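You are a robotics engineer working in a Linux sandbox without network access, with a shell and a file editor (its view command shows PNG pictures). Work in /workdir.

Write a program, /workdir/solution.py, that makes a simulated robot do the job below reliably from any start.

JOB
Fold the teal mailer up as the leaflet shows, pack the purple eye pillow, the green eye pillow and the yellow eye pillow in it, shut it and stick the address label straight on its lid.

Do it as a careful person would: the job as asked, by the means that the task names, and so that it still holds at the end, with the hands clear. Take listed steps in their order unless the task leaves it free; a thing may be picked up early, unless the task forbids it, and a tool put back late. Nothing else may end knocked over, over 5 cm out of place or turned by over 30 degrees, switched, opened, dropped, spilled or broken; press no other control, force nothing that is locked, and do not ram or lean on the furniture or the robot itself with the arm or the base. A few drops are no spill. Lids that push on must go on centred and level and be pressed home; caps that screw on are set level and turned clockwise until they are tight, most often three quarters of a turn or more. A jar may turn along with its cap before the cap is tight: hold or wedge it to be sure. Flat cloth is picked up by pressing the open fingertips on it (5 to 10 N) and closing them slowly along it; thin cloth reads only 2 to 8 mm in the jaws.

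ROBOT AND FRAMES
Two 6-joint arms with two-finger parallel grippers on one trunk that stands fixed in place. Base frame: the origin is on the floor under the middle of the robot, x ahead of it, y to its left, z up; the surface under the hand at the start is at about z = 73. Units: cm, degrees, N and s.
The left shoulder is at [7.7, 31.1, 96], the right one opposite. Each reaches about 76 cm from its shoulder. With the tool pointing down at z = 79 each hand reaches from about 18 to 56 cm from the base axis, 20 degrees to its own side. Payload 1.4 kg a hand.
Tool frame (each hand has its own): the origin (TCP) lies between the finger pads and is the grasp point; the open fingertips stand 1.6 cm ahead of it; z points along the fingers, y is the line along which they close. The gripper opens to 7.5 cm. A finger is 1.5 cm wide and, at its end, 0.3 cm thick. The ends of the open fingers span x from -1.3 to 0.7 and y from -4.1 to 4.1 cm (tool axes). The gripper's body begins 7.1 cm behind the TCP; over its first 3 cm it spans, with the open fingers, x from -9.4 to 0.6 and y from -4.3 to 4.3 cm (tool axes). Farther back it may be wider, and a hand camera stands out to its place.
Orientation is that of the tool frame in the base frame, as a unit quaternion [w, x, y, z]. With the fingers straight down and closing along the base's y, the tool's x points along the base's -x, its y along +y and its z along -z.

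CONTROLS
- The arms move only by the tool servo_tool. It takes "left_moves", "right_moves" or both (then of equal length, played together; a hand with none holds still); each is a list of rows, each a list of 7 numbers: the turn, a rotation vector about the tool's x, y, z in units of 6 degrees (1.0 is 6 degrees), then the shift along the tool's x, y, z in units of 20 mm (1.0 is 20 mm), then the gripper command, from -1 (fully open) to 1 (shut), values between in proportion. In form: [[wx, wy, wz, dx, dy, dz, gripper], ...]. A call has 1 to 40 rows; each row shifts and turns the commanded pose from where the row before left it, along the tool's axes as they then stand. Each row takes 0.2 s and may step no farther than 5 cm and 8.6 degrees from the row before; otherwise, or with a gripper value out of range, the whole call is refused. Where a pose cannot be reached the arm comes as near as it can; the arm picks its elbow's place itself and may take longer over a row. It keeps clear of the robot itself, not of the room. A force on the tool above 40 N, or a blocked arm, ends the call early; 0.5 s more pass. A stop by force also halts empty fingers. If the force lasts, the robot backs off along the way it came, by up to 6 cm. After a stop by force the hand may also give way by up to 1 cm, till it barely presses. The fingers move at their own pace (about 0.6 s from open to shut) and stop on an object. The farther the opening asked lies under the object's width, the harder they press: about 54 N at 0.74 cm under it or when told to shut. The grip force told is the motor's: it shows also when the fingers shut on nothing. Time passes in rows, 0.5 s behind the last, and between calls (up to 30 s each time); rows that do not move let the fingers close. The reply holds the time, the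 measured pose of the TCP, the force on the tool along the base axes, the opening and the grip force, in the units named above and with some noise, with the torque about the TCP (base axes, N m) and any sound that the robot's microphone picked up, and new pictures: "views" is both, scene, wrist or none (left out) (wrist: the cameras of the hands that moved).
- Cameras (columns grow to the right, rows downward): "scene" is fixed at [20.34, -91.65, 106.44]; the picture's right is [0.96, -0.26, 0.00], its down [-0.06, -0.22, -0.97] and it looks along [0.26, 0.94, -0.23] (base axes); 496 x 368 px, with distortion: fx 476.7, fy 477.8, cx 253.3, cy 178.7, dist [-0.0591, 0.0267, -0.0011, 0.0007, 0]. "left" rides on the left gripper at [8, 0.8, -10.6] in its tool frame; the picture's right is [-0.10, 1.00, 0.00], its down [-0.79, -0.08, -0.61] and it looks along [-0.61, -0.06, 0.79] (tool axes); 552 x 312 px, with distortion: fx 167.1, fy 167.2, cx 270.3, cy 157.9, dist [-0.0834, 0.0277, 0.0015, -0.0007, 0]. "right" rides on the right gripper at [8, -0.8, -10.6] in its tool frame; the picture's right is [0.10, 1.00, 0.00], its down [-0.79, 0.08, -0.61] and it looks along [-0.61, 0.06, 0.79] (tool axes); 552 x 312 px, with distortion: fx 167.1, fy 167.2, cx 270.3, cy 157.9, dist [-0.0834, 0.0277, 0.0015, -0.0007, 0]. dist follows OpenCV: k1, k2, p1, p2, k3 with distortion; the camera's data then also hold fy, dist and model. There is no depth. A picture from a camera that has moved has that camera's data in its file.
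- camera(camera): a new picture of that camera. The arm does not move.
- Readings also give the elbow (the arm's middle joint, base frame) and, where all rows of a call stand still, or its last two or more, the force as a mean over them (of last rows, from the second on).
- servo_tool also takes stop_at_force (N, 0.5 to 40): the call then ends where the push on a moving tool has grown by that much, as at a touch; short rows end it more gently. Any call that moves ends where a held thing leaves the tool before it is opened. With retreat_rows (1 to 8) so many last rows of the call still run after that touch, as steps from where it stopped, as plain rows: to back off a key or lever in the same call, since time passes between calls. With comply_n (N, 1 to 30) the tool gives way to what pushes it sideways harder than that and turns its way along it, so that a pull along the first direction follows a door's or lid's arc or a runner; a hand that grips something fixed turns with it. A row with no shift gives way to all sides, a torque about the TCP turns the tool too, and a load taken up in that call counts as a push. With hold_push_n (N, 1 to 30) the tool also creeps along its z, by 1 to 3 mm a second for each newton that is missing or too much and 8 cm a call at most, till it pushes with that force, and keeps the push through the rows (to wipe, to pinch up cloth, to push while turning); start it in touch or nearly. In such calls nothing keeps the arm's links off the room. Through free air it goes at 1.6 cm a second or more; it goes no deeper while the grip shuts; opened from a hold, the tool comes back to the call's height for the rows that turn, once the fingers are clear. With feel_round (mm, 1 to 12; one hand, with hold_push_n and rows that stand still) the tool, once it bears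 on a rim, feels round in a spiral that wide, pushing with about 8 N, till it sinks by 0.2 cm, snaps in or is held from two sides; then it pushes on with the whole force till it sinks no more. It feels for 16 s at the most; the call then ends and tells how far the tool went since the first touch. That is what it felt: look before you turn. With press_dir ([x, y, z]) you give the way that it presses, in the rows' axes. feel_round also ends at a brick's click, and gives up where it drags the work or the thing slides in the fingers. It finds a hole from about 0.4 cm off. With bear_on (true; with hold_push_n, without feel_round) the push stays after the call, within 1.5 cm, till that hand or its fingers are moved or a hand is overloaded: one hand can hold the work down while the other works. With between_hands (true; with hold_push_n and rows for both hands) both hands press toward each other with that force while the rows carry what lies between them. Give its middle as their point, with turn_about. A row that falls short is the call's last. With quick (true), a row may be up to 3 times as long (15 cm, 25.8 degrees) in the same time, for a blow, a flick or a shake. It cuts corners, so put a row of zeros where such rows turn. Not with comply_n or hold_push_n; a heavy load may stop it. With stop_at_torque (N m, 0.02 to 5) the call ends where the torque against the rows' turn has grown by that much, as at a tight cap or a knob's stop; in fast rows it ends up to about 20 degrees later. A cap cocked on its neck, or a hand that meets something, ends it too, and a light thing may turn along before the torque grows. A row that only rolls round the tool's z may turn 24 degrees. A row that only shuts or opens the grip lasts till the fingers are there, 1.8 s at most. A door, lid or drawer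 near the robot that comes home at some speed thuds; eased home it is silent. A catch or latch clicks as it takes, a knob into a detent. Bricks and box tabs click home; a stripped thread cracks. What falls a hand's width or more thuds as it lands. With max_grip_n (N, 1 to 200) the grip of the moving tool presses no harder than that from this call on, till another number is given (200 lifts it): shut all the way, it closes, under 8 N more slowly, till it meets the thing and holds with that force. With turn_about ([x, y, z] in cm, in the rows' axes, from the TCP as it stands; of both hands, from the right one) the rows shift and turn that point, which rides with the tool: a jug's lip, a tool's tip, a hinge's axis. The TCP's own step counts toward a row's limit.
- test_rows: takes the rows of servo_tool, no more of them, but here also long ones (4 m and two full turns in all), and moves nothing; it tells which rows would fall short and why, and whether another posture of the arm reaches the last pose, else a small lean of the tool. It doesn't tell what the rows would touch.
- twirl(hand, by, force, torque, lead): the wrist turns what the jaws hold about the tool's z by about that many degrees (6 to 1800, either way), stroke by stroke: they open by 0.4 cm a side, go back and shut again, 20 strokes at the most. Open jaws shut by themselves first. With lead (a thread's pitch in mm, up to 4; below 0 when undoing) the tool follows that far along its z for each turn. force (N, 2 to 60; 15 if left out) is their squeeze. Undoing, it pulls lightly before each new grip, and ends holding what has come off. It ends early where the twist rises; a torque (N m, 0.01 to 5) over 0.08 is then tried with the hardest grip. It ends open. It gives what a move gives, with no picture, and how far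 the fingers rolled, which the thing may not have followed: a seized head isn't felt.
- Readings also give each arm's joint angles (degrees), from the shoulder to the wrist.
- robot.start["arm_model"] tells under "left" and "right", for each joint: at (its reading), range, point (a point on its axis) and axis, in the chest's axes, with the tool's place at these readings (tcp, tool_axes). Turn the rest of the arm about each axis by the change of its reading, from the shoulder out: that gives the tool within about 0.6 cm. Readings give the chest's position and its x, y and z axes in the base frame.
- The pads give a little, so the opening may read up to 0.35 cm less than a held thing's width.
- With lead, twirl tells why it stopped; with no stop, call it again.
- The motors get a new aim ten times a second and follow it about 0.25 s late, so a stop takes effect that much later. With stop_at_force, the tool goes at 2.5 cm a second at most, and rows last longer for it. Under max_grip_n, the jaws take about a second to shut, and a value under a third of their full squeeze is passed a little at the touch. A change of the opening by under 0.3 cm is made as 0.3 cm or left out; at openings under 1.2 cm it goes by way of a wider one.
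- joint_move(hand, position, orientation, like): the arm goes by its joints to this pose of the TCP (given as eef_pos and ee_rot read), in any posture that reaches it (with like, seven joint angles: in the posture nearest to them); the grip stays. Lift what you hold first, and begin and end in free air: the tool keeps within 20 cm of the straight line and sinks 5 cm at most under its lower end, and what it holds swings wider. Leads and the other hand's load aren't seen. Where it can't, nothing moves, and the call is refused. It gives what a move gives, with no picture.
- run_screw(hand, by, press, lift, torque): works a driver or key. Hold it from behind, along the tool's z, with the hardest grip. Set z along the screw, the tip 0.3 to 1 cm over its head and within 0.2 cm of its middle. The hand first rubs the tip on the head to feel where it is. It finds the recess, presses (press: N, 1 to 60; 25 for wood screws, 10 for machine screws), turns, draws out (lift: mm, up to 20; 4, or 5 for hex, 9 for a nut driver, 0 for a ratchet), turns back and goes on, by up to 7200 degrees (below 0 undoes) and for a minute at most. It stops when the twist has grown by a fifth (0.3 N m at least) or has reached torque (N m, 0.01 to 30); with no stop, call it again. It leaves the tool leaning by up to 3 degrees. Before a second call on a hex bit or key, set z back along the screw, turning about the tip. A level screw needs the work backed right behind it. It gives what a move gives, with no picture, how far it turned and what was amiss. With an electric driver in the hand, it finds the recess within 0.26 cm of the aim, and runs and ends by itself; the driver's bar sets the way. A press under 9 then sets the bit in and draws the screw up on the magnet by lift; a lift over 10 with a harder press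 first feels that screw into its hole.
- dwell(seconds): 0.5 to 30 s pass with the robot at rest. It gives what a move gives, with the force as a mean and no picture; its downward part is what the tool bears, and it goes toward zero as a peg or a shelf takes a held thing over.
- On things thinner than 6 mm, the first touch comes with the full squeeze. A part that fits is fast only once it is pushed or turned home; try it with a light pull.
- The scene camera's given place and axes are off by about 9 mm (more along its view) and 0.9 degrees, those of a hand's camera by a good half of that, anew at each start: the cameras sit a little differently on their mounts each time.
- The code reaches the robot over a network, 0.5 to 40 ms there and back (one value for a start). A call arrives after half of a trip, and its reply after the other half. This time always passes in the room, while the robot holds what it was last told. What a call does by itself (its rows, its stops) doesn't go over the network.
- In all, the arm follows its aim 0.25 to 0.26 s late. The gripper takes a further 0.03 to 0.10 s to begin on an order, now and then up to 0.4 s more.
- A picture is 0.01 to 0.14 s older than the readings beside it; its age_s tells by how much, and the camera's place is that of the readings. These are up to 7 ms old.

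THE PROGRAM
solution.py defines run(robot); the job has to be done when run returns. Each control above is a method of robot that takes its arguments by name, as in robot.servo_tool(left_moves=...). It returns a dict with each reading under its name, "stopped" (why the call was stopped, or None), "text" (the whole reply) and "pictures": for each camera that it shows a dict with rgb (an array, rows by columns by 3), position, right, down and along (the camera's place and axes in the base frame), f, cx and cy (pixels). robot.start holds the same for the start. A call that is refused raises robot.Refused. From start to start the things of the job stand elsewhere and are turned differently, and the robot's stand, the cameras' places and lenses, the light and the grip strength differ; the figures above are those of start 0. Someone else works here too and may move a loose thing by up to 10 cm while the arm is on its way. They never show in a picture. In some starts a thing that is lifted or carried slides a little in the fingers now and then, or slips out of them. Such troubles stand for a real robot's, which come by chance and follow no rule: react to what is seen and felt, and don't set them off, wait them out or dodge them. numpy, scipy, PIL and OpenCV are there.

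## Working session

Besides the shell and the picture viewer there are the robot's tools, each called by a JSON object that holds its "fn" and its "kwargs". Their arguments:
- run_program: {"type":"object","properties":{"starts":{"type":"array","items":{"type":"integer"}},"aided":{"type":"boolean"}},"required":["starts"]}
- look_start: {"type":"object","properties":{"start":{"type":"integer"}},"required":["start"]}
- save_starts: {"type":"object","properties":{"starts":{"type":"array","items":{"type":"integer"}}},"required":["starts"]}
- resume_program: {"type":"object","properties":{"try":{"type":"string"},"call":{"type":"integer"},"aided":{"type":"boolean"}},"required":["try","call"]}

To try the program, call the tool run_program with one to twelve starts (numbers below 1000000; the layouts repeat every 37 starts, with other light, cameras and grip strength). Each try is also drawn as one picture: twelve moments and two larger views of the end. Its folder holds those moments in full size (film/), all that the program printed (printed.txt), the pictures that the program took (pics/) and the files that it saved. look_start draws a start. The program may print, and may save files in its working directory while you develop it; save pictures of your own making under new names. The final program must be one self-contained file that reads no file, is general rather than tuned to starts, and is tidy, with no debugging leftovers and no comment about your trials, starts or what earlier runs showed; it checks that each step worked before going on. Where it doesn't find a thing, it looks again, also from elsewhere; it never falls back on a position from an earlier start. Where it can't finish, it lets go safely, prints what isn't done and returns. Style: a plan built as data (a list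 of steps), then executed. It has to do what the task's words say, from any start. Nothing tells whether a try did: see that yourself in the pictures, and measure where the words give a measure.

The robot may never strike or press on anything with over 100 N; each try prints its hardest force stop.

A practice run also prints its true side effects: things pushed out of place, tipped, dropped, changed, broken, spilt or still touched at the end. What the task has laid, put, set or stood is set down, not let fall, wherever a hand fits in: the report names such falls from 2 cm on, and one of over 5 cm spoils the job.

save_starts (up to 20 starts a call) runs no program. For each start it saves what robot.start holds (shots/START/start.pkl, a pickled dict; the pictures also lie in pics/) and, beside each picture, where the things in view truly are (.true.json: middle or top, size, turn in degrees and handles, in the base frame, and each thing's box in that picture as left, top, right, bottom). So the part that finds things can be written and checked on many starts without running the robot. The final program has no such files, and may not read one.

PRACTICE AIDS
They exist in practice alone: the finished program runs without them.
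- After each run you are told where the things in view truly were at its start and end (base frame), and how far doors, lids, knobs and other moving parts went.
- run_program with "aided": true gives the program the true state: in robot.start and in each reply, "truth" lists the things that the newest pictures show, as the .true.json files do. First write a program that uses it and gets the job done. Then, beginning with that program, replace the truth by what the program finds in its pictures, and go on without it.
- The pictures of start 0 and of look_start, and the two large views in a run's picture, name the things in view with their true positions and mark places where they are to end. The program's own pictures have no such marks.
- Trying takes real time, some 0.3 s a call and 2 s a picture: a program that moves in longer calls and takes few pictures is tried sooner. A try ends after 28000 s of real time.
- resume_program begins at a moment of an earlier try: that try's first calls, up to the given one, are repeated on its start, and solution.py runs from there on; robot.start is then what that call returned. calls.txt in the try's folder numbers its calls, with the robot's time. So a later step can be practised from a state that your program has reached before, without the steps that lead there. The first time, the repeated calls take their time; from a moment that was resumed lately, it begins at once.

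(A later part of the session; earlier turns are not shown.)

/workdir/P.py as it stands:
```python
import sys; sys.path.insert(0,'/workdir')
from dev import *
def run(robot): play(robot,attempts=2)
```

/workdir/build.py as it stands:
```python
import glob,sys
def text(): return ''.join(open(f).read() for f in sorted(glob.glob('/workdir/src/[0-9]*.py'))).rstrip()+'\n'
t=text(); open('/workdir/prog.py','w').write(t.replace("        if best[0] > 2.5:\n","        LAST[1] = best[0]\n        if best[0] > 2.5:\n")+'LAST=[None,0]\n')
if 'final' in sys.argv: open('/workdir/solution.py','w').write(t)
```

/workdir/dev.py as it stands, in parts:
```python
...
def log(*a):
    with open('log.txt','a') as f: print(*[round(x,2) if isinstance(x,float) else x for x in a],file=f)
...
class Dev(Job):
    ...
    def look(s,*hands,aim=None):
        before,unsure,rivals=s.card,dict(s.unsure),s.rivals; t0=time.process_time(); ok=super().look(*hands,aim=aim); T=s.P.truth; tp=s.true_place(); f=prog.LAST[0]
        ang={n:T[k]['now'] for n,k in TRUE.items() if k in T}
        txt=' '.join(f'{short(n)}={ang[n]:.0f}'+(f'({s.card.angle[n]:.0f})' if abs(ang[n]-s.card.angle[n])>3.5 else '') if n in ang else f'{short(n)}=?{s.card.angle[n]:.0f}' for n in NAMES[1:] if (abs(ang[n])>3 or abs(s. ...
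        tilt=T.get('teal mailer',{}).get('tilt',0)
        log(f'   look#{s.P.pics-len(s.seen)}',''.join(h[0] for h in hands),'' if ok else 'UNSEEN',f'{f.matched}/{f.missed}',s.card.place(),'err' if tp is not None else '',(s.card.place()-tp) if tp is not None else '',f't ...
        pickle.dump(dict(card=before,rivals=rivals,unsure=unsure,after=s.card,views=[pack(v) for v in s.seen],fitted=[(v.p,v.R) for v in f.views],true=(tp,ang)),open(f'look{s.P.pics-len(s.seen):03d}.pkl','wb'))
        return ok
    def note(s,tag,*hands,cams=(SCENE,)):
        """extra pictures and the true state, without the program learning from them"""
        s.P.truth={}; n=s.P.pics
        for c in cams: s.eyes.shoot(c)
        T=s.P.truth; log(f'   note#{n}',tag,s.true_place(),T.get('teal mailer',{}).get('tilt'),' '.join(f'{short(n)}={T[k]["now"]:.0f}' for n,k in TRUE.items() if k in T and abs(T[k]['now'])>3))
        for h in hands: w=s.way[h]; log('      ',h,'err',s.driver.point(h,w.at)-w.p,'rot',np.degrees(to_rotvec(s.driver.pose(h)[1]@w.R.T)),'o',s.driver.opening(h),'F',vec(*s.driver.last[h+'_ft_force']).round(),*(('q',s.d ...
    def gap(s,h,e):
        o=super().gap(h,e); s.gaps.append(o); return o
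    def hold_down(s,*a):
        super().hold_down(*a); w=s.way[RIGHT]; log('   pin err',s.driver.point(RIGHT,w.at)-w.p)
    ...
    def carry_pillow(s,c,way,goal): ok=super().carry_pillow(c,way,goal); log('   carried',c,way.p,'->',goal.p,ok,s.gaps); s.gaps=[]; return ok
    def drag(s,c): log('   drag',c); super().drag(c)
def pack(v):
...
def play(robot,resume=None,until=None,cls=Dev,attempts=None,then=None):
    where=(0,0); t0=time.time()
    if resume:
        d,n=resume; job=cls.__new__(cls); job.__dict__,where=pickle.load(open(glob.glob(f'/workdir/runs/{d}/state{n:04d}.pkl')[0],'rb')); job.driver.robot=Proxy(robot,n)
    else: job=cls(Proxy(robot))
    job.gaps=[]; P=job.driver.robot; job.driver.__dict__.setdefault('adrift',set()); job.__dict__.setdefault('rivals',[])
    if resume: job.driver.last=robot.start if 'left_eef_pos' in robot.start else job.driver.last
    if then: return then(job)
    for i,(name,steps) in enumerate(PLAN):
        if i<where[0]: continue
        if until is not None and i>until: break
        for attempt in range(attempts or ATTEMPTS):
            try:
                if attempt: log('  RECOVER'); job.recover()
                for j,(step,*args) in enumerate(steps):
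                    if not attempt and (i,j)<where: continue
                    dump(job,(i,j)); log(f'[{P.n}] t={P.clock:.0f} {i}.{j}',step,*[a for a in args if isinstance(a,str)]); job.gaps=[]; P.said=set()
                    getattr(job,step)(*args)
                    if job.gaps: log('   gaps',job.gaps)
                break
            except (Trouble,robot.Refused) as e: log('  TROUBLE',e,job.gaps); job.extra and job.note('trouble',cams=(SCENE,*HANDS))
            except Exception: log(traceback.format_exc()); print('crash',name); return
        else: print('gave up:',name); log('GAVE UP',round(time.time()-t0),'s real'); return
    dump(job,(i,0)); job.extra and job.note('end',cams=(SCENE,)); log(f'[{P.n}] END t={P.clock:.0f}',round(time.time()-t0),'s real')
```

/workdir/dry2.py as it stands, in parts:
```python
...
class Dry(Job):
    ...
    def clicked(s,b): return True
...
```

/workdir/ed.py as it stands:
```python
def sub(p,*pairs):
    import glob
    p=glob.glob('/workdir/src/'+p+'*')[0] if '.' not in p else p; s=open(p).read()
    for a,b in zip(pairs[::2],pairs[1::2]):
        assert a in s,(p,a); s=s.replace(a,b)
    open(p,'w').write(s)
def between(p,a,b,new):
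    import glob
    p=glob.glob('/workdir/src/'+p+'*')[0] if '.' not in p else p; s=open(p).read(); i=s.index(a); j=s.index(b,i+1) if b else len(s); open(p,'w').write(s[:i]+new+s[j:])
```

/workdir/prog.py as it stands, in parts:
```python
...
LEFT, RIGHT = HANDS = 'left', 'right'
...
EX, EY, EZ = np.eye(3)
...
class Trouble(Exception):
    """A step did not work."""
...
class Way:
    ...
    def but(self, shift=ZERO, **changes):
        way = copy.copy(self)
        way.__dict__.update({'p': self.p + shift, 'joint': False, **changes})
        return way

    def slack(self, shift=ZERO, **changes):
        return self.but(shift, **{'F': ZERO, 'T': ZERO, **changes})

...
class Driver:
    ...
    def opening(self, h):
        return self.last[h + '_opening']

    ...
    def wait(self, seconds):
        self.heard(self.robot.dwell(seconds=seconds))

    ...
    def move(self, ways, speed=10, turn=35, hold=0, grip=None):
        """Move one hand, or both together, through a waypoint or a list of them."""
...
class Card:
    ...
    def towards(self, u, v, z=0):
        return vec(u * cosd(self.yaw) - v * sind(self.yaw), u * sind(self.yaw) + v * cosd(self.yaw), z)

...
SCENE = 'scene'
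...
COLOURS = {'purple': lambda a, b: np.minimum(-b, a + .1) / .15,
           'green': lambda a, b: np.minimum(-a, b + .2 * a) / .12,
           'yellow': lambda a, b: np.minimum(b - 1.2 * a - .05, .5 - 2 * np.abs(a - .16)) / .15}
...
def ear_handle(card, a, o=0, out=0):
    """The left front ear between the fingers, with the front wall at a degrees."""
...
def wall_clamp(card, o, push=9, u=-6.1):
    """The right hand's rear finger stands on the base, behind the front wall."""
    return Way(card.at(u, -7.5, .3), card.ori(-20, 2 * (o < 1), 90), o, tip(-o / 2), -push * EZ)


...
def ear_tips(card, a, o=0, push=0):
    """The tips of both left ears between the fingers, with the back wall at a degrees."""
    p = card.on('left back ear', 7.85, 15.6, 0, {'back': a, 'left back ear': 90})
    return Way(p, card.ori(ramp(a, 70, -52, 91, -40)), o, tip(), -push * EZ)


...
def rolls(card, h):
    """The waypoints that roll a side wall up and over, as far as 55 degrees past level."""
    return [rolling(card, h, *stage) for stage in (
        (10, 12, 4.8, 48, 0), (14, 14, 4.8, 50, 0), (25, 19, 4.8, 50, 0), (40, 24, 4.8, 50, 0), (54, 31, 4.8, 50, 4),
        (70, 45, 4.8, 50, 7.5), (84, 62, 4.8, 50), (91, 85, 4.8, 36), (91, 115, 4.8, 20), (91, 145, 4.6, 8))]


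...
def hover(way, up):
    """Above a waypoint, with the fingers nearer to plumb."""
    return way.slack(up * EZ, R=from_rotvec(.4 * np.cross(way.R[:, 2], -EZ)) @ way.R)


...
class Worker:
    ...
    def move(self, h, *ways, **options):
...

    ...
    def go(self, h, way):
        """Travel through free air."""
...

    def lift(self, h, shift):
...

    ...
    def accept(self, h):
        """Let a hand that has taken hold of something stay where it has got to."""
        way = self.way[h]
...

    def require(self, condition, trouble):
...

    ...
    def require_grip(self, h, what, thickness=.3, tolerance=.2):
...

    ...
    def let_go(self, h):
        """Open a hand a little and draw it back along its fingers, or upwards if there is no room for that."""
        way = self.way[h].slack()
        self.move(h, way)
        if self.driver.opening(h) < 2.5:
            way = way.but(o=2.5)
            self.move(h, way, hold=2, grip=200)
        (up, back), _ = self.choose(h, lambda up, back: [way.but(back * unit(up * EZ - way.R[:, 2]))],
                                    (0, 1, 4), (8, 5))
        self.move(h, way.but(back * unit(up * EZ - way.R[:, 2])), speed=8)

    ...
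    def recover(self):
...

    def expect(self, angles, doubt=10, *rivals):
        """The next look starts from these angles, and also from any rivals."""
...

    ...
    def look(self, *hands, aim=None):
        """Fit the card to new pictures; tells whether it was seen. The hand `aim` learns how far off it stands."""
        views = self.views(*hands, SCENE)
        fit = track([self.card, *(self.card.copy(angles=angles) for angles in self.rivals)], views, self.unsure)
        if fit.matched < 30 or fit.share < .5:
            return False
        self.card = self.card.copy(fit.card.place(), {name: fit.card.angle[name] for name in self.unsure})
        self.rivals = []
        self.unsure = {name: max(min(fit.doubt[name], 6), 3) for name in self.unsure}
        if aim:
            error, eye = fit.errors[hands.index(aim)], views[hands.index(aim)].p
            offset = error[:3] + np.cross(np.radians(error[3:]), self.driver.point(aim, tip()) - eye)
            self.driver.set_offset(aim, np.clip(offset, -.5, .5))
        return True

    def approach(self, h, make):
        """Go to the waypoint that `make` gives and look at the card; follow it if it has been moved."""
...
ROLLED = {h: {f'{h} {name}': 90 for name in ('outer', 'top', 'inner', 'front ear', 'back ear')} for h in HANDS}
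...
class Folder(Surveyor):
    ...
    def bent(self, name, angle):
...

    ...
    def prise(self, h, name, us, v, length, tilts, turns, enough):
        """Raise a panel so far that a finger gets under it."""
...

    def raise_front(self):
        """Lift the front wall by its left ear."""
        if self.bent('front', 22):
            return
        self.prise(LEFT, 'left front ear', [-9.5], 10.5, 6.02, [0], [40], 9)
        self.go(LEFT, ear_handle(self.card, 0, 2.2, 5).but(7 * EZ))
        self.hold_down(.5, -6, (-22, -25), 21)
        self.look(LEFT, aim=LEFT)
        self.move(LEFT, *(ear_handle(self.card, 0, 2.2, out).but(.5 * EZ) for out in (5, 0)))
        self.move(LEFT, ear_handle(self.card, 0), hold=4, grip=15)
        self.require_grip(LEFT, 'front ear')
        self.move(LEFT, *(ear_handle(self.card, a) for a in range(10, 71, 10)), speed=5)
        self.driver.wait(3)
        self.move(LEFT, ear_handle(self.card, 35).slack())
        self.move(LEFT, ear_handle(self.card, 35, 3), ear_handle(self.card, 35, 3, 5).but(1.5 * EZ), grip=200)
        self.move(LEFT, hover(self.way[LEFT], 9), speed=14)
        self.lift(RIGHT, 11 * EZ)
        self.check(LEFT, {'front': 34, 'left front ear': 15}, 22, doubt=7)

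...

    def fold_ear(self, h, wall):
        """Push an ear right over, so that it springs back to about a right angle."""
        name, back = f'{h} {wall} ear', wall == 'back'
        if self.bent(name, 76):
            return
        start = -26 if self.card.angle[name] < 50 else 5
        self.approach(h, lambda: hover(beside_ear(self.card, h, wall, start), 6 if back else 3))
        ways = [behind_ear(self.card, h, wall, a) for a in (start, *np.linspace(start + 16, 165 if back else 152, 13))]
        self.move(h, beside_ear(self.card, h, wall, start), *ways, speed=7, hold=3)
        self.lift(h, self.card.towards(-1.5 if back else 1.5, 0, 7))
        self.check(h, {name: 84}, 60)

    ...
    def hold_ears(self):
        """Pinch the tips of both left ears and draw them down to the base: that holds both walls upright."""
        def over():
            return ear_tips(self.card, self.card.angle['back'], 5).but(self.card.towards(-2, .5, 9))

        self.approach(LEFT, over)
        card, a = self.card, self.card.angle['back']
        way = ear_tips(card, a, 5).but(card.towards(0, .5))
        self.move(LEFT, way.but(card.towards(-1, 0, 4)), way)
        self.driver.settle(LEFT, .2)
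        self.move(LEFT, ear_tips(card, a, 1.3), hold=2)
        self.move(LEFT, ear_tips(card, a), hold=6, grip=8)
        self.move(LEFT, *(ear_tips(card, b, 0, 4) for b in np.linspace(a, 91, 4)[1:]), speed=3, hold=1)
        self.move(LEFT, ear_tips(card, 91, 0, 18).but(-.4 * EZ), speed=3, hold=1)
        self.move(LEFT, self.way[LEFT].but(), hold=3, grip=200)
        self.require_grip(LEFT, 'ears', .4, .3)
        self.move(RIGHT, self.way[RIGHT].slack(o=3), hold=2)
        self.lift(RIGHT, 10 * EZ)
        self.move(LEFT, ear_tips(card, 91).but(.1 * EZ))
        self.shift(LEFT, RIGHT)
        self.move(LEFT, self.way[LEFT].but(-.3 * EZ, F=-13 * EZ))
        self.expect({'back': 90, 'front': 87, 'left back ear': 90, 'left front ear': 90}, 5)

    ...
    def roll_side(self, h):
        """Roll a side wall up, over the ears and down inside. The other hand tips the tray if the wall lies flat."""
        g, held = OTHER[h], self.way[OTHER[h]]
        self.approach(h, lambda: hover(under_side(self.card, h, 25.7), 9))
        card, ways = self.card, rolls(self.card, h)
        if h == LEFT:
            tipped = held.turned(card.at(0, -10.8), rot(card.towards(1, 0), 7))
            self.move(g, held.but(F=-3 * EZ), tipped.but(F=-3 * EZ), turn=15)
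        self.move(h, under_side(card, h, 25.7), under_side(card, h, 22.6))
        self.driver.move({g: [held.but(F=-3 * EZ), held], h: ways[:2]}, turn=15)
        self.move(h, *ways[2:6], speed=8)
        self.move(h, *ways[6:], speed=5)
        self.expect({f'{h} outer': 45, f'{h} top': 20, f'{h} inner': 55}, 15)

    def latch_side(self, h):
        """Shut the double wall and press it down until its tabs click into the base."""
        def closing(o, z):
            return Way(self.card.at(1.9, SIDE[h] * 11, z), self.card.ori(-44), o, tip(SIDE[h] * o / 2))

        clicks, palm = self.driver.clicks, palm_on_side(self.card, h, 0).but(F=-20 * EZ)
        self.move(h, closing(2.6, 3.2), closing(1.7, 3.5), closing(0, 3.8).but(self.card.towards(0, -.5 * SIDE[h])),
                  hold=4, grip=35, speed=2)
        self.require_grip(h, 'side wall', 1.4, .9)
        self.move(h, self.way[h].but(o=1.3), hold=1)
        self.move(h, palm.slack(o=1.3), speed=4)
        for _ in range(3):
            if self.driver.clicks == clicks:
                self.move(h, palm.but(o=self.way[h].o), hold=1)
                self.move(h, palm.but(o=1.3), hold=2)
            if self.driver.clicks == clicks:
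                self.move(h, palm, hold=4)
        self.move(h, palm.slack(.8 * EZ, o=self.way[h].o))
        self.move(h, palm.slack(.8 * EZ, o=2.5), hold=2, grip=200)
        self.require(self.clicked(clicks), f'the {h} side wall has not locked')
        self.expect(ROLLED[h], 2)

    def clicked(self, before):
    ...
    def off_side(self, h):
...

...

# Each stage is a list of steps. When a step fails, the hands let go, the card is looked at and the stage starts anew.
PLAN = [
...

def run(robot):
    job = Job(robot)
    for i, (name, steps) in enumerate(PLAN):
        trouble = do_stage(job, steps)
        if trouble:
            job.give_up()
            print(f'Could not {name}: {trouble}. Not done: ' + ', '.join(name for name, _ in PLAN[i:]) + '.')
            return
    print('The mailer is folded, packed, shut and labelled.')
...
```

View /workdir/v/a.png

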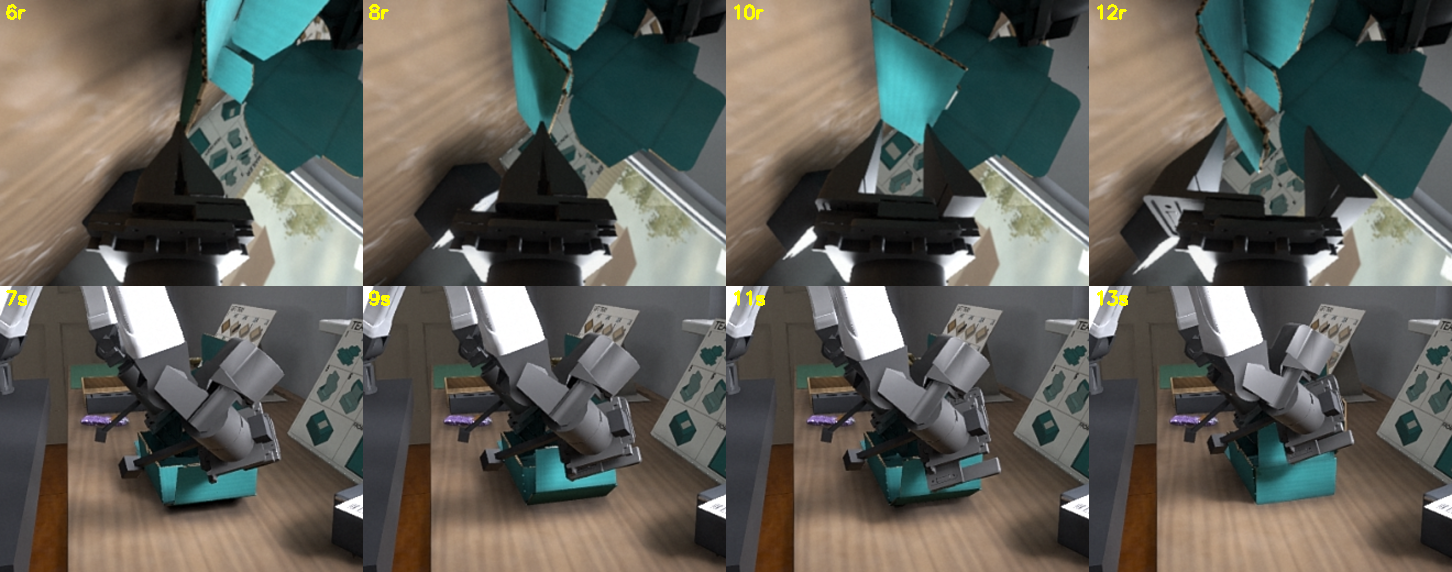

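```bash
cd /workdir; python3 - <<'E'
from ed import *
sub('7a',"""        (10, 12, 4.8, 48, 0), (14, 14, 4.8, 50, 0), (25, 19, 4.8, 50, 0), (40, 24, 4.8, 50, 0), (54, 31, 4.8, 50, 4),
        (70, 45, 4.8, 50, 7.5), (84, 62, 4.8, 50), (91, 85, 4.8, 36), (91, 115, 4.8, 20), (91, 145, 4.6, 8))]""",
"""        (10, 12, 4.8, 48, 0), (14, 20, 4.4, 50, 0), (25, 35, 4, 50, 0), (40, 48, 3.8, 50, 0), (54, 57, 3.8, 50, 4),
        (66, 64, 3.9, 50, 6.5), (80, 72, 4.2, 50), (91, 90, 4.6, 36), (91, 115, 4.7, 20), (91, 145, 4.6, 8))]""")
between('8b',"    def raise_front(self):","    def fold_ear(",'''    def over_front(self):
        """The right hand's rear finger comes to stand on the base, with the other one before the front wall."""
        self.approach(RIGHT, lambda: wall_clamp(self.card, 7.5, 0, -5.9).but(11 * EZ))
        way = wall_clamp(self.card, 7.5, 0, -5.9)
        self.move(RIGHT, way.but(4.5 * EZ), way.but(EZ), way, way.but(F=-11 * EZ), speed=14)

    def raise_front(self):
        """Lift the front wall by its left ear, and hand it over to the right hand."""
        self.prise(LEFT, 'left front ear', [-9.5], 10.5, 6.02, [0], [40], 9)
        self.go(LEFT, ear_handle(self.card, 0, 2.2, 5).but(7 * EZ))
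        self.hold_down(.5, -6, (-22, -25), 21)
        self.look(LEFT, aim=LEFT)
        self.move(LEFT, *(ear_handle(self.card, 0, 2.2, out).but(.5 * EZ) for out in (5, 0)))
        self.move(LEFT, ear_handle(self.card, 0), hold=4, grip=15)
        self.require_grip(LEFT, 'front ear')
        self.expect({'front': 35, 'left front ear': 28}, 8)
        self.move(LEFT, *(ear_handle(self.card, a) for a in range(10, 71, 10)), speed=5)
        self.driver.wait(3)
        self.move(LEFT, ear_handle(self.card, 35).slack())
        self.lift(RIGHT, 11 * EZ)
        self.over_front()
        self.require_grip(LEFT, 'front ear')
        self.move(LEFT, *(ear_handle(self.card, a) for a in (46, 58, 70)), speed=6)
        self.move(RIGHT, wall_clamp(self.card, 3.2, 11), hold=2)
        self.move(LEFT, ear_handle(self.card, 68, 3), ear_handle(self.card, 68, 3, 5).but(1.5 * EZ), grip=200)
        self.move(LEFT, hover(self.way[LEFT], 7), speed=14)
        self.expect({'left front ear': 16}, 6)

    def clamp_front(self):
        """Shut the right hand on the front wall: it comes upright between the fingers."""
        if self.bent('front', 25):
            self.over_front()
        else:
            self.raise_front()
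        self.move(RIGHT, *(wall_clamp(self.card, o) for o in np.arange(self.way[RIGHT].o - .4, 1.8, -.4)),
                  wall_clamp(self.card, 0, 11, -6.65), hold=4, grip=200)
        self.move(RIGHT, self.way[RIGHT].but(F=-17 * EZ))
        self.require_grip(RIGHT, 'front wall')
        self.accept(RIGHT)
        self.expect({'front': 87}, 4)

''')
sub('8b',"ear_tips(card, 91, 0, 18).but(-.4 * EZ)","ear_tips(card, 91, 0, 13).but(-.4 * EZ)",
"""        self.require_grip(h, 'side wall', 1.4, .9)
""","""        if abs(self.gap(h, 1.4) - 1.4) > .9:
            return False
""","""        self.require(self.clicked(clicks), f'the {h} side wall has not locked')
        self.expect(ROLLED[h], 2)
""","""        return self.clicked(clicks)

    def lock_side(self, h):
        for _ in range(3):
            self.roll_side(h)
            if self.latch_side(h):
                return self.expect(ROLLED[h], 2)
            self.off_side(h)
        raise Trouble(f'the {h} side wall does not lock')
""","""        way = self.way[h].slack()
        self.move(h, way)
        self.move(h, way.but(o=2.5), hold=1, grip=200)
        self.move(h, way.but(self.card.towards(-4, 0, 9), o=2.5), speed=14)""","""        way, o = self.way[h].slack(), min(self.driver.opening(h) + 2, 7.5)
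        self.move(h, way)
        self.move(h, way.but(o=o), hold=1, grip=200)
        self.move(h, way.but(self.card.towards(-4, 0, 9), o=o), speed=14)""",
'''Shut the double wall and press it down until its tabs click into the base.''','''Shut the double wall and press it down; tells whether its tabs have clicked into the base.''',
"        if h == LEFT:\n            tipped","        if not self.bent(f'{h} inner', 15):\n            tipped",
"""        self.expect({f'{h} outer': 45, f'{h} top': 20, f'{h} inner': 55}, 15)
""","""        self.expect({f'{h} outer': 47, f'{h} top': 35, f'{h} inner': 50}, 15)
""")
sub('7b',"self.unsure = {name: max(min(fit.doubt[name], 6), 3) for name in self.unsure}",
"self.unsure = {name: 3 if name in ('front', 'back', 'lid') else min(fit.doubt[name], 6) for name in self.unsure}")
between('9_',"# Each stage is","def run(",'''# Each stage has a name, its steps and the steps that take the hands off afterwards. When a step fails, the hands let go,
# the card is looked at and the stage starts anew.
PLAN = [
    ('find the things', [('survey',), ('choose_sites',)], []),
    ('clear the work place', [('clear_pillows',)], [('home', LEFT)]),
    ('lay the mailer straight',
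     [('prise', RIGHT, 'right inner', (0, -3, 3), -17.9, 6.37, (-15, 0, -28, 12), (45, 50), 20), ('lay_straight',)], []),
    ('raise the back wall',
     [('prise', LEFT, 'left wing', [19.6], 9.7, 5.34, (-35, -45), [38], 11), ('raise_back',)], []),
    ('crease the back wall', [('crease_back',)], []),
    ('slide the mailer back', [('carry_by_lid',)], [('home', RIGHT)]),
    ('fold the front and the right side',
     [('clamp_front',), ('fold_ear', LEFT, 'back'), ('fold_ear', LEFT, 'front'), ('tap_back',), ('hold_ears',),
      ('fold_ear', RIGHT, 'back'), ('fold_ear', RIGHT, 'front'), ('lock_side', RIGHT)],
     [('off_side', LEFT), ('home', LEFT), ('off_side', RIGHT)]),
    ('fold the left side',
     [('take_tray', LEFT, 1.5, 1, -38, 12), ('fold_ear', LEFT, 'back'), ('fold_ear', LEFT, 'front'), ('flatten_wing',),
      ('lock_side', LEFT)],
     [('off_side', LEFT), ('home', LEFT), ('slide_tray', 'pack', 1), ('off_side', RIGHT), ('home', RIGHT)]),
    *[(f'pack the {colour} eye pillow', [('pack', colour)], []) for colour in COLOURS],
    ('fold the flaps of the lid',
     [('home', LEFT), ('take_tray', 'lid', -1, 3, -42, 10), ('fold_tuck',), ('start_wing', LEFT), ('fold_wing', LEFT),
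      ('off_side', RIGHT), ('start_wing', RIGHT), ('fold_wing', RIGHT), ('off_wing', RIGHT, 0, 2), ('crease_lid',)], []),
    ('shut the lid', [('shut',)], []),
    ('stick the label on', [('take_label',), ('lay_label',)], []),
    ('take the hands away', [('home', *HANDS)], []),
]
ATTEMPTS = 3


def do_steps(job, steps):
    """Gives the trouble, if there is any."""
    try:
        for name, *arguments in steps:
            getattr(job, name)(*arguments)
    except (Trouble, job.driver.robot.Refused) as trouble:
        return trouble
    return None


def do_stage(job, steps, afterwards):
    """Gives the last trouble if the stage has not worked in the end."""
    trouble = do_steps(job, steps)
    for _ in range(ATTEMPTS - 1):
        trouble = trouble and do_steps(job, [('recover',), *steps])
    return trouble or do_steps(job, afterwards) and do_steps(job, [('recover',)])


''')
sub('9_',"""for i, (name, steps) in enumerate(PLAN):
        trouble = do_stage(job, steps)""","""for i, (name, steps, afterwards) in enumerate(PLAN):
        trouble = do_stage(job, steps, afterwards)""","for name, _ in PLAN[i:]","for name, *_ in PLAN[i:]")
sub('dev.py',"for i,(name,steps) in enumerate(PLAN):","for i,(name,steps,after) in enumerate(PLAN):","enumerate(steps):","enumerate(steps+after):",
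"except (Trouble,robot.Refused) as e: log('  TROUBLE',e,job.gaps); job.extra and job.note('trouble',cams=(SCENE,*HANDS))",
"""except (Trouble,robot.Refused) as e:
                log('  TROUBLE',e,job.gaps); job.extra and job.note('trouble',cams=(SCENE,*HANDS))
                if j>=len(steps): job.recover(); break""",
"        for attempt in range(attempts or ATTEMPTS):\n","        for attempt in range(attempts or ATTEMPTS):\n            j=0\n",
"    def drag(s,c):","""    def latch_side(s,h):
        s.note('rolled',h,cams=(SCENE,h)); ok=super().latch_side(h); log('   latch',ok,s.gaps); s.gaps=[]; s.note('latched',cams=(SCENE,h)); return ok
    def drag(s,c):""")
E
grep -n "PLAN" *.py | grep -v "^prog\|^solution" | head; python3 build.py; cat dryall.sh; cat dry2.py | head -60
```

```text
dev.py:96:    for i,(name,steps,after) in enumerate(PLAN):
dry2.py:34:        for name,steps in PLAN:
export OMP_NUM_THREADS=1; cd /workdir
(python3 dry2.py $(seq 0 2 36) > /tmp/d0.txt &  python3 dry2.py $(seq 1 2 35) > /tmp/d1.txt; wait); cat /tmp/d0.txt /tmp/d1.txt | sed 's/take_label r label -0.7//; s/[0-9]*s [0-9]*c [0-9]*p [0-9]*cpu//' | grep -v '| *$' | cut -c1-300
"""Kinematic dry run over layouts."""
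import dev; from dev import *; from dry import Mock; from world import world
class Dry(Job):
    extra=False; tag=''
    def survey(s):
        s.blocks={'things': Block((45, 0, TABLE + 3), 0, (60, 140, 10), 0)}; s.home(*HANDS); s.card,s.blocks=world(s.driver.robot.r.n); s.bad={}
        leg=s.driver.leg; s.driver.q=lambda h:s.driver.aim[h]
        def watch(h,end,q_end,rows):
            q0=s.driver.aim[h]; out=leg(h,end,q_end,rows); arm=s.arm[h]; Q=np.array([arm.inverse(p,R) for p,R,o in out]); g=OTHER[h]
            room=clearance(arm.balls(Q if end.joint else q_end[None],end.o),s.arm[g].balls(s.driver.aim[g],s.way[g].o),None,{n:b for n,b in s.blocks.items() if n not in COLOURS or 'pack' not in s.tag and 'clear' not in s.tag})
            room={k:v.min()+{'table':1.1,'arm':1,'shelf':.5}.get(k,.7) for k,v in room.items()}; room['turn']=2-arm.miss(q_end,end)[1]
            room.update({'card-'+n:b.distance(s.card.cloud()).min() for n,b in s.blocks.items()})
            for k,v in room.items():
                if v<0: key=(s.tag,h[0],k); s.bad[key]=min(s.bad.get(key,0),round(v,1))
            return out
        s.driver.leg=watch
    def look(s,*h,aim=None): s.driver.robot.r.pics+=len(h)+1; return True
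    def gap(s,h,e): return e
    def clicked(s,b): return True
    def see_pillow(s,c): return True
    def see_label(s): return True
    def transfer(s,c,spots,st):
        p=s.blocks[c]; ok=super().transfer(c,spots,st)
        if ok and len(spots)>1: s.acts.append(f'{p.centre[:2].round().astype(int)}>{s.blocks[c].centre[:2].round().astype(int)}{s.blocks[c].yaw}')
        return ok
    def drag(s,c): s.acts.append('drag%s'%s.blocks[c].centre[:2].round().astype(int)); super().drag(c)
    def route(s,h,*a):
        v=super().route(h,*a)
        if prog.LAST[1]>.5 and hasattr(s,'bad'): s.bad[s.tag,h[0],'route']=-round(prog.LAST[1],1)
        return v
def dry(n):
    m=Mock(n); s=Dry(Proxy(m)); s.acts=[]; t=time.time()
    try:
        for name,steps in PLAN:
            for step,*args in steps: s.tag=' '.join([step]+[a[0] for a in args if isinstance(a,str)]); getattr(s,step)(*args)
    except Trouble as e: print('  TROUBLE',s.tag,e)
    return f'{n} {m.t:.0f}s {m.calls}c {m.pics}p {time.time()-t:.0f}cpu '+' '.join(s.acts)+' | '+'; '.join(f'{" ".join(k)} {v}' for k,v in s.bad.items())
if __name__=='__main__':
    os.makedirs('/tmp/mock',exist_ok=True); os.chdir('/tmp/mock')
    for n in sys.argv[1:]: print(dry(int(n)),flush=True)
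```

```bash
cd /workdir; sed -i 's/for name,steps in PLAN:/for name,steps,after in PLAN:/; s/for step,\*args in steps: s.tag/for step,*args in steps+after: s.tag/' dry2.py; sh dryall.sh | grep -v "^[0-9]* *| lay_label[^;]*$" | cut -c1-220 | head -30; cp P.py solution.py
```

```text
4  [44 32]>[46 36]90 | ; lay_label l arm -2.2
  TROUBLE pack g the green pillow cannot be gripped
14  [69 22]>[35 22]90 | ; lay_label l arm -1.9
16  [25 26]>[48 40]90 [39 28]>[37 36]0 [54 24]>[58 38]0 drag[48 40] | lay_straight r turn -3.9; 
18  [32 33]>[35 40]90 [44 34]>[44 38]90 [63 30]>[53 36]90 | ; lay_label l arm -1.9
20  [35 36]>[37 40]0 [44 21]>[48 42]90 drag[22 36] | lay_straight r shoulder -0.5; lay_straight r label -1.0; lay_straight r feeder -0.9; 
24  [50 23]>[46 34]90 | ; lay_label l arm -1.9
26  [33 18]>[35 26]90 [35 26]>[56 24]90 [62 10]>[35 26]90 | lay_straight r card-yellow -0.2; prise l l l card-yellow -0.2; raise_back r card-yellow -0.2; raise_back l card-yellow -0.2; clamp_front l turn -7.0; pack p l t
28  [33 27]>[35 30]90 [56 15]>[56 32]0 | ; lay_label l arm -1.9
32   | ; lay_label l arm -2.2
34  [62 26]>[54 34]90 | ; lay_label l arm -2.2
36  [27 29]>[48 38]0 [39 28]>[35 36]90 [55 23]>[56 46]0 | ; lay_label l arm -2.2
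1  [28 29]>[37 46]0 [66 41]>[35 30]90 | ; lay_label l arm -1.9
3  [26 18]>[50 32]0 [40 31]>[37 32]0 [56 21]>[56 40]0 | ; lay_label l arm -1.9
9  [31 27]>[37 36]0 [47 26]>[48 30]90 [63 20]>[58 32]0 [48 30]>[35 22]90 | ; lay_label l arm -2.2
11  [39 34]>[37 46]0 [53 38]>[48 40]90 | ; lay_label l arm -2.2
13  [28 24]>[37 38]0 [44 24]>[48 32]90 [57 20]>[54 46]90 | clear_pillows l card-yellow -0.1; pack g l turn -3.6; take_label r turn -4.3; ; lay_label l arm -2.2
15   | pack y l turn -10.0; 
17  [23 20]>[48 32]90 [34 23]>[58 30]0 [46 11]>[37 28]0 drag[48 32] | prise r r r feeder -0.1; prise r r r label -0.3; 
19  [37 23]>[37 40]0 [52 21]>[56 38]90 | ; lay_label l arm -1.9
23  [65 11]>[37 22]0 | lay_straight r card-yellow -0.2; prise l l l card-yellow -0.2; raise_back r card-yellow -0.7; raise_back l card-yellow -0.7; clamp_front l turn -7.0; 
31   | ; lay_label l arm -1.9
35   | ; lay_label l arm -2.2
```

{"fn": "run_program", "kwargs": {"starts": [30,5,12], "aided": true}}

```text
start 30: the program ran to its end; ended at 159 s after 105 calls; force stops 0; side effects: order box right inner is still touched; picture: runs/091_start30/film.png
truly, at the start (base frame, cm): teal mailer middle [36.7, -0.6, 73.1], turned -88.0 degrees; eye pillow middle [27.8, 32.5, 73.9], turned 168.0 degrees; teal mailer inside top [37.1, -0.6, 73.3], turned -88.0 degrees; eye pillow middle [40.8, 34.3, 73.9], turned -74.0 degrees; eye pillow middle [60.6, 27.5, 73.9], turned 162.0 degrees; address label middle [46.6, -32.0, 80.5], turned -115.0 degrees; foam insert middle [36.7, 53.5, 75.3], turned -89.0 degrees; teal mailer front wall middle [26.8, -1.0, 73.1], turned to 0.0 degrees (shut 90.0, open 0.0); teal mailer right front ear middle [27.5, -14.5, 73.1], turned to -0.0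 degrees (shut 90.0, open 0.0); gift tray middle [36.7, 72.0, 75.1], turned -90.0 degrees; teal mailer right outer wall middle [37.3, -14.7, 73.1], turned to 0.0 degrees (shut 90.0, open 0.0); teal mailer left front ear middle [26.3, 12.4, 73.1], turned to -0.0 degrees (shut 90.0, open 0.0); teal mailer right wall top middle [37.4, -18.3, 73.1], turned to 0.0 degrees (shut 90.0, open 0.0); teal mailer left outer wall middle [36.1, 13.5, 73.1], turned to 0.0 degrees (shut 90.0, open 0.0); teal mailer back wall middle [46.6, -0.2, 73.1], turned to -0.0 degrees (shut 90.0, open 0.0); teal mailer right inner wall middle [37.6, -21.8, 73.1], turned to 0.0 degrees (shut 90.0, open 0.0)
truly, at the end (base frame, cm): teal mailer middle [37.7, 6.6, 73.2], turned -91.0 degrees; eye pillow middle [27.8, 32.5, 73.9], turned 168.0 degrees; teal mailer inside top [38.1, 6.6, 73.3], turned -91.0 degrees; eye pillow middle [37.7, 44.3, 73.9], turned -91.0 degrees; eye pillow middle [60.6, 27.5, 73.9], turned 162.0 degrees; address label middle [46.6, -32.0, 80.5], turned -115.0 degrees; teal mailer right inner wall middle [37.3, -14.4, 74.3], turned to 22.2 degrees (shut 90.0, open 0.0); teal mailer right wall top middle [37.3, -11.0, 73.2], turned to -1.5 degrees (shut 90.0, open 0.0); teal mailer right outer wall middle [37.4, -7.5, 73.2], turned to -0.1 degrees (shut 90.0, open 0.0); teal mailer right front ear middle [27.6, -6.7, 73.2], turned to -0.0 degrees (shut 90.0, open 0.0); teal mailer left front ear middle [28.1, 20.3, 73.2], turned to 0.2 degrees (shut 90.0, open 0.0); teal mailer right back ear middle [47.2, -7.0, 73.2], turned to -0.0 degrees (shut 90.0, open 0.0); teal mailer front wall middle [27.8, 6.8, 73.2], turned to 0.0 degrees (shut 90.0, open 0.0); teal mailer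 left outer wall middle [37.9, 20.7, 73.2], turned to 0.1 degrees (shut 90.0, open 0.0); teal mailer left wall top middle [38.0, 24.3, 73.2], turned to 0.0 degrees (shut 90.0, open 0.0); teal mailer left inner wall middle [38.1, 27.9, 73.2], turned to 0.0 degrees (shut 90.0, open 0.0)
truly, parts that move: teal mailer front wall turns from 90 (shut) to 0 (open) degrees: 0 at the start, 0 to 0 on the way, 0 at the end; teal mailer right front ear turns from 90 (shut) to 0 (open) degrees: -0 at the start, -0 to -0 on the way, -0 at the end; teal mailer right outer wall turns from 90 (shut) to 0 (open) degrees: 0 at the start, -0.2 to 0.1 on the way, -0.1 at the end; teal mailer left front ear turns from 90 (shut) to 0 (open) degrees: -0 at the start, -0 to 0.2 on the way, 0.2 at the end; teal mailer right wall top turns from 90 (shut) to 0 (open) degrees: 0 at the start, -3 to 2.8 on the way, -1.5 at the end; teal mailer left outer wall turns from 90 (shut) to 0 (open) degrees: 0 at the start, 0 to 0.1 on the way, 0.1 at the end; teal mailer back wall turns from 90 (shut) to 0 (open) degrees: -0 at the start, -0.2 to -0 on the way, -0.1 at the end; teal mailer right inner wall turns from 90 (shut) to 0 (open) degrees: 0 at the start, 0 to 57.5 on the way, 22.2 at the end
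gave up: lay the mailer straight

start 5: the program ran to its end; ended at 1008 s after 692 calls; force stops 0; side effects: order label is still touched; picture: runs/091_start5/film.png
truly, at the start (base frame, cm): teal mailer middle [35.6, 0.4, 73.1], turned -100.0 degrees; eye pillow middle [29.8, 38.3, 73.9], turned -24.0 degrees; teal mailer inside top [36.0, 0.3, 73.3], turned -100.0 degrees; eye pillow middle [43.6, 35.6, 73.9], turned -1.0 degrees; eye pillow middle [60.0, 21.2, 73.9], turned -94.0 degrees; address label middle [53.7, -32.0, 80.5], turned -79.0 degrees; teal mailer left front ear middle [28.3, 15.3, 73.1], turned to -0.0 degrees (shut 90.0, open 0.0); teal mailer left inner wall middle [39.3, 21.3, 73.1], turned to 0.0 degrees (shut 90.0, open 0.0); teal mailer left wall top middle [38.7, 17.8, 73.1], turned to 0.0 degrees (shut 90.0, open 0.0); teal mailer left outer wall middle [38.0, 14.3, 73.1], turned to 0.0 degrees (shut 90.0, open 0.0); teal mailer right front ear middle [23.6, -11.2, 73.1], turned to -0.0 degrees (shut 90.0, open 0.0); teal mailer front wall middle [25.9, 2.1, 73.1], turned to 0.0 degrees (shut 90.0, open 0.0); teal mailer right outer wall middle [33.2, -13.5, 73.1], turned to 0.0 degrees (shut 90.0, open 0.0); teal mailer right wall top middle [32.5, -17.1, 73.1], turned to 0.0 degrees (shut 90.0, open 0.0); teal mailer right inner wall middle [31.9, -20.5, 73.1], turned to 0.0 degrees (shut 90.0, open 0.0); teal mailer left back ear middle [47.6, 12.0, 73.1], turned to 0.0 degrees (shut 90.0, open 0.0)
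truly, at the end (base frame, cm): teal mailer middle [50.2, 30.8, 73.1], turned -80.0 degrees; eye pillow middle [50.2, 29.8, 74.2], turned -168.0 degrees; teal mailer inside top [50.6, 30.9, 73.3], turned -80.0 degrees; eye pillow middle [50.2, 29.9, 76.0], turned -169.0 degrees; eye pillow middle [50.3, 30.7, 77.8], turned 12.0 degrees; address label middle [47.5, 19.3, 83.9], turned -80.0 degrees; teal mailer right lid wing middle [52.0, 21.4, 82.2], turned to 91.7 degrees (shut 90.0, open 0.0); teal mailer right wall top middle [52.1, 20.5, 79.7], turned to 75.2 degrees (shut 90.0, open 0.0); teal mailer tuck flap middle [44.5, 29.8, 87.0], turned to 64.2 degrees (shut 90.0, open 0.0); teal mailer right inner wall middle [52.0, 20.9, 76.6], turned to 103.9 degrees (shut 90.0, open 0.0); teal mailer right outer wall middle [52.2, 20.2, 76.4], turned to 89.8 degrees (shut 90.0, open 0.0); teal mailer left lid wing middle [48.7, 39.9, 82.2], turned to 102.3 degrees (shut 90.0, open 0.0); teal mailer lid middle [52.0, 31.2, 83.9], turned to 49.3 degrees (shut 90.0, open 0.0); teal mailer left wall top middle [48.3, 41.2, 79.7], turned to 88.9 degrees (shut 90.0, open 0.0); foam insert middle [36.7, 53.5, 75.3], turned -89.0 degrees; teal mailer front wall middle [43.7, 29.6, 76.4], turned to 90.6 degrees (shut 90.0, open 0.0)
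truly, parts that move: teal mailer left front ear turns from 90 (shut) to 0 (open) degrees: -0 at the start, -0 to 170.9 on the way, 89.6 at the end; teal mailer left inner wall turns from 90 (shut) to 0 (open) degrees: 0 at the start, -0.3 to 111.8 on the way, 90.5 at the end; teal mailer left wall top turns from 90 (shut) to 0 (open) degrees: 0 at the start, -0.2 to 99.5 on the way, 88.9 at the end; teal mailer left outer wall turns from 90 (shut) to 0 (open) degrees: 0 at the start, 0 to 90.4 on the way, 89.6 at the end; teal mailer right front ear turns from 90 (shut) to 0 (open) degrees: -0 at the start, -0.1 to 166.6 on the way, 89.6 at the end; teal mailer front wall turns from 90 (shut) to 0 (open) degrees: 0 at the start, 0 to 91.2 on the way, 90.6 at the end; teal mailer right outer wall turns from 90 (shut) to 0 (open) degrees: 0 at the start, -0.1 to 90.5 on the way, 89.8 at the end; teal mailer right wall top turns from 90 (shut) to 0 (open) degrees: 0 at the start, -1.8 to 79.9 on the way, 75.2 at the end
gave up: stick the label on

start 12: the program ran to its end; ended at 687 s after 467 calls; force stops 0; side effects: order box left front ear is still touched; order box left back ear is still touched; picture: runs/091_start12/film.png
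truly, at the start (base frame, cm): teal mailer middle [37.3, -7.7, 73.1], turned -95.0 degrees; eye pillow middle [31.9, 19.7, 73.9], turned 146.0 degrees; teal mailer inside top [37.7, -7.7, 73.3], turned -95.0 degrees; eye pillow middle [49.9, 23.0, 73.9], turned 165.0 degrees; eye pillow middle [64.7, 17.8, 73.9], turned 169.0 degrees; address label middle [57.9, -41.7, 80.5], turned -95.0 degrees; teal mailer left inner wall middle [39.2, 13.4, 73.1], turned to 0.0 degrees (shut 90.0, open 0.0); teal mailer front wall middle [27.5, -6.8, 73.1], turned to 0.0 degrees (shut 90.0, open 0.0); teal mailer left wall top middle [38.9, 9.9, 73.1], turned to 0.0 degrees (shut 90.0, open 0.0); teal mailer left outer wall middle [38.6, 6.3, 73.1], turned to 0.0 degrees (shut 90.0, open 0.0); teal mailer right front ear middle [26.4, -20.3, 73.1], turned to -0.0 degrees (shut 90.0, open 0.0); teal mailer right outer wall middle [36.1, -21.8, 73.1], turned to 0.0 degrees (shut 90.0, open 0.0); teal mailer left front ear middle [28.8, 6.6, 73.1], turned to -0.0 degrees (shut 90.0, open 0.0); teal mailer right wall top middle [35.8, -25.3, 73.1], turned to 0.0 degrees (shut 90.0, open 0.0); teal mailer left back ear middle [48.3, 4.9, 73.1], turned to 0.0 degrees (shut 90.0, open 0.0); teal mailer back wall middle [47.2, -8.6, 73.1], turned to -0.0 degrees (shut 90.0, open 0.0)
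truly, at the end (base frame, cm): teal mailer middle [42.8, -6.0, 73.1], turned -91.0 degrees; eye pillow middle [35.8, 28.3, 73.9], turned 0.0 degrees; teal mailer inside top [43.2, -6.0, 73.3], turned -91.0 degrees; eye pillow middle [45.1, 28.1, 73.9], turned -1.0 degrees; eye pillow middle [64.7, 17.8, 73.9], turned 169.0 degrees; address label middle [57.9, -41.7, 80.5], turned -95.0 degrees; teal mailer left front ear middle [39.2, 4.6, 76.4], turned to 88.8 degrees (shut 90.0, open 0.0); teal mailer left outer wall middle [43.1, 8.1, 73.2], turned to 0.7 degrees (shut 90.0, open 0.0); teal mailer left back ear middle [46.6, 4.4, 76.2], turned to 88.8 degrees (shut 90.0, open 0.0); teal mailer left wall top middle [43.2, 11.6, 73.2], turned to 0.0 degrees (shut 90.0, open 0.0); teal mailer right inner wall middle [42.6, -17.8, 79.7], turned to 75.7 degrees (shut 90.0, open 0.0); teal mailer right wall top middle [42.5, -20.9, 78.6], turned to 38.8 degrees (shut 90.0, open 0.0); teal mailer right front ear middle [38.7, -16.5, 76.5], turned to 88.5 degrees (shut 90.0, open 0.0); teal mailer right lid wing middle [49.7, -18.3, 86.2], turned to -1.1 degrees (shut 90.0, open 0.0); teal mailer left inner wall middle [43.3, 15.2, 73.3], turned to -0.1 degrees (shut 90.0, open 0.0); teal mailer right outer wall middle [42.5, -18.9, 75.7], turned to 51.9 degrees (shut 90.0, open 0.0)
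truly, parts that move: teal mailer left inner wall turns from 90 (shut) to 0 (open) degrees: 0 at the start, -0.3 to 0 on the way, -0.1 at the end; teal mailer front wall turns from 90 (shut) to 0 (open) degrees: 0 at the start, 0 to 87.7 on the way, 86.5 at the end; teal mailer left wall top turns from 90 (shut) to 0 (open) degrees: 0 at the start, -0.2 to 0 on the way, 0 at the end; teal mailer left outer wall turns from 90 (shut) to 0 (open) degrees: 0 at the start, -3.1 to 0.8 on the way, 0.7 at the end; teal mailer right front ear turns from 90 (shut) to 0 (open) degrees: -0 at the start, -0 to 169.8 on the way, 88.5 at the end; teal mailer right outer wall turns from 90 (shut) to 0 (open) degrees: 0 at the start, -0.3 to 90.5 on the way, 51.9 at the end; teal mailer left front ear turns from 90 (shut) to 0 (open) degrees: -0 at the start, -0 to 166.3 on the way, 88.8 at the end; teal mailer right wall top turns from 90 (shut) to 0 (open) degrees: 0 at the start, -3.9 to 70.1 on the way, 38.8 at the end
gave up: fold the front and the right side
```

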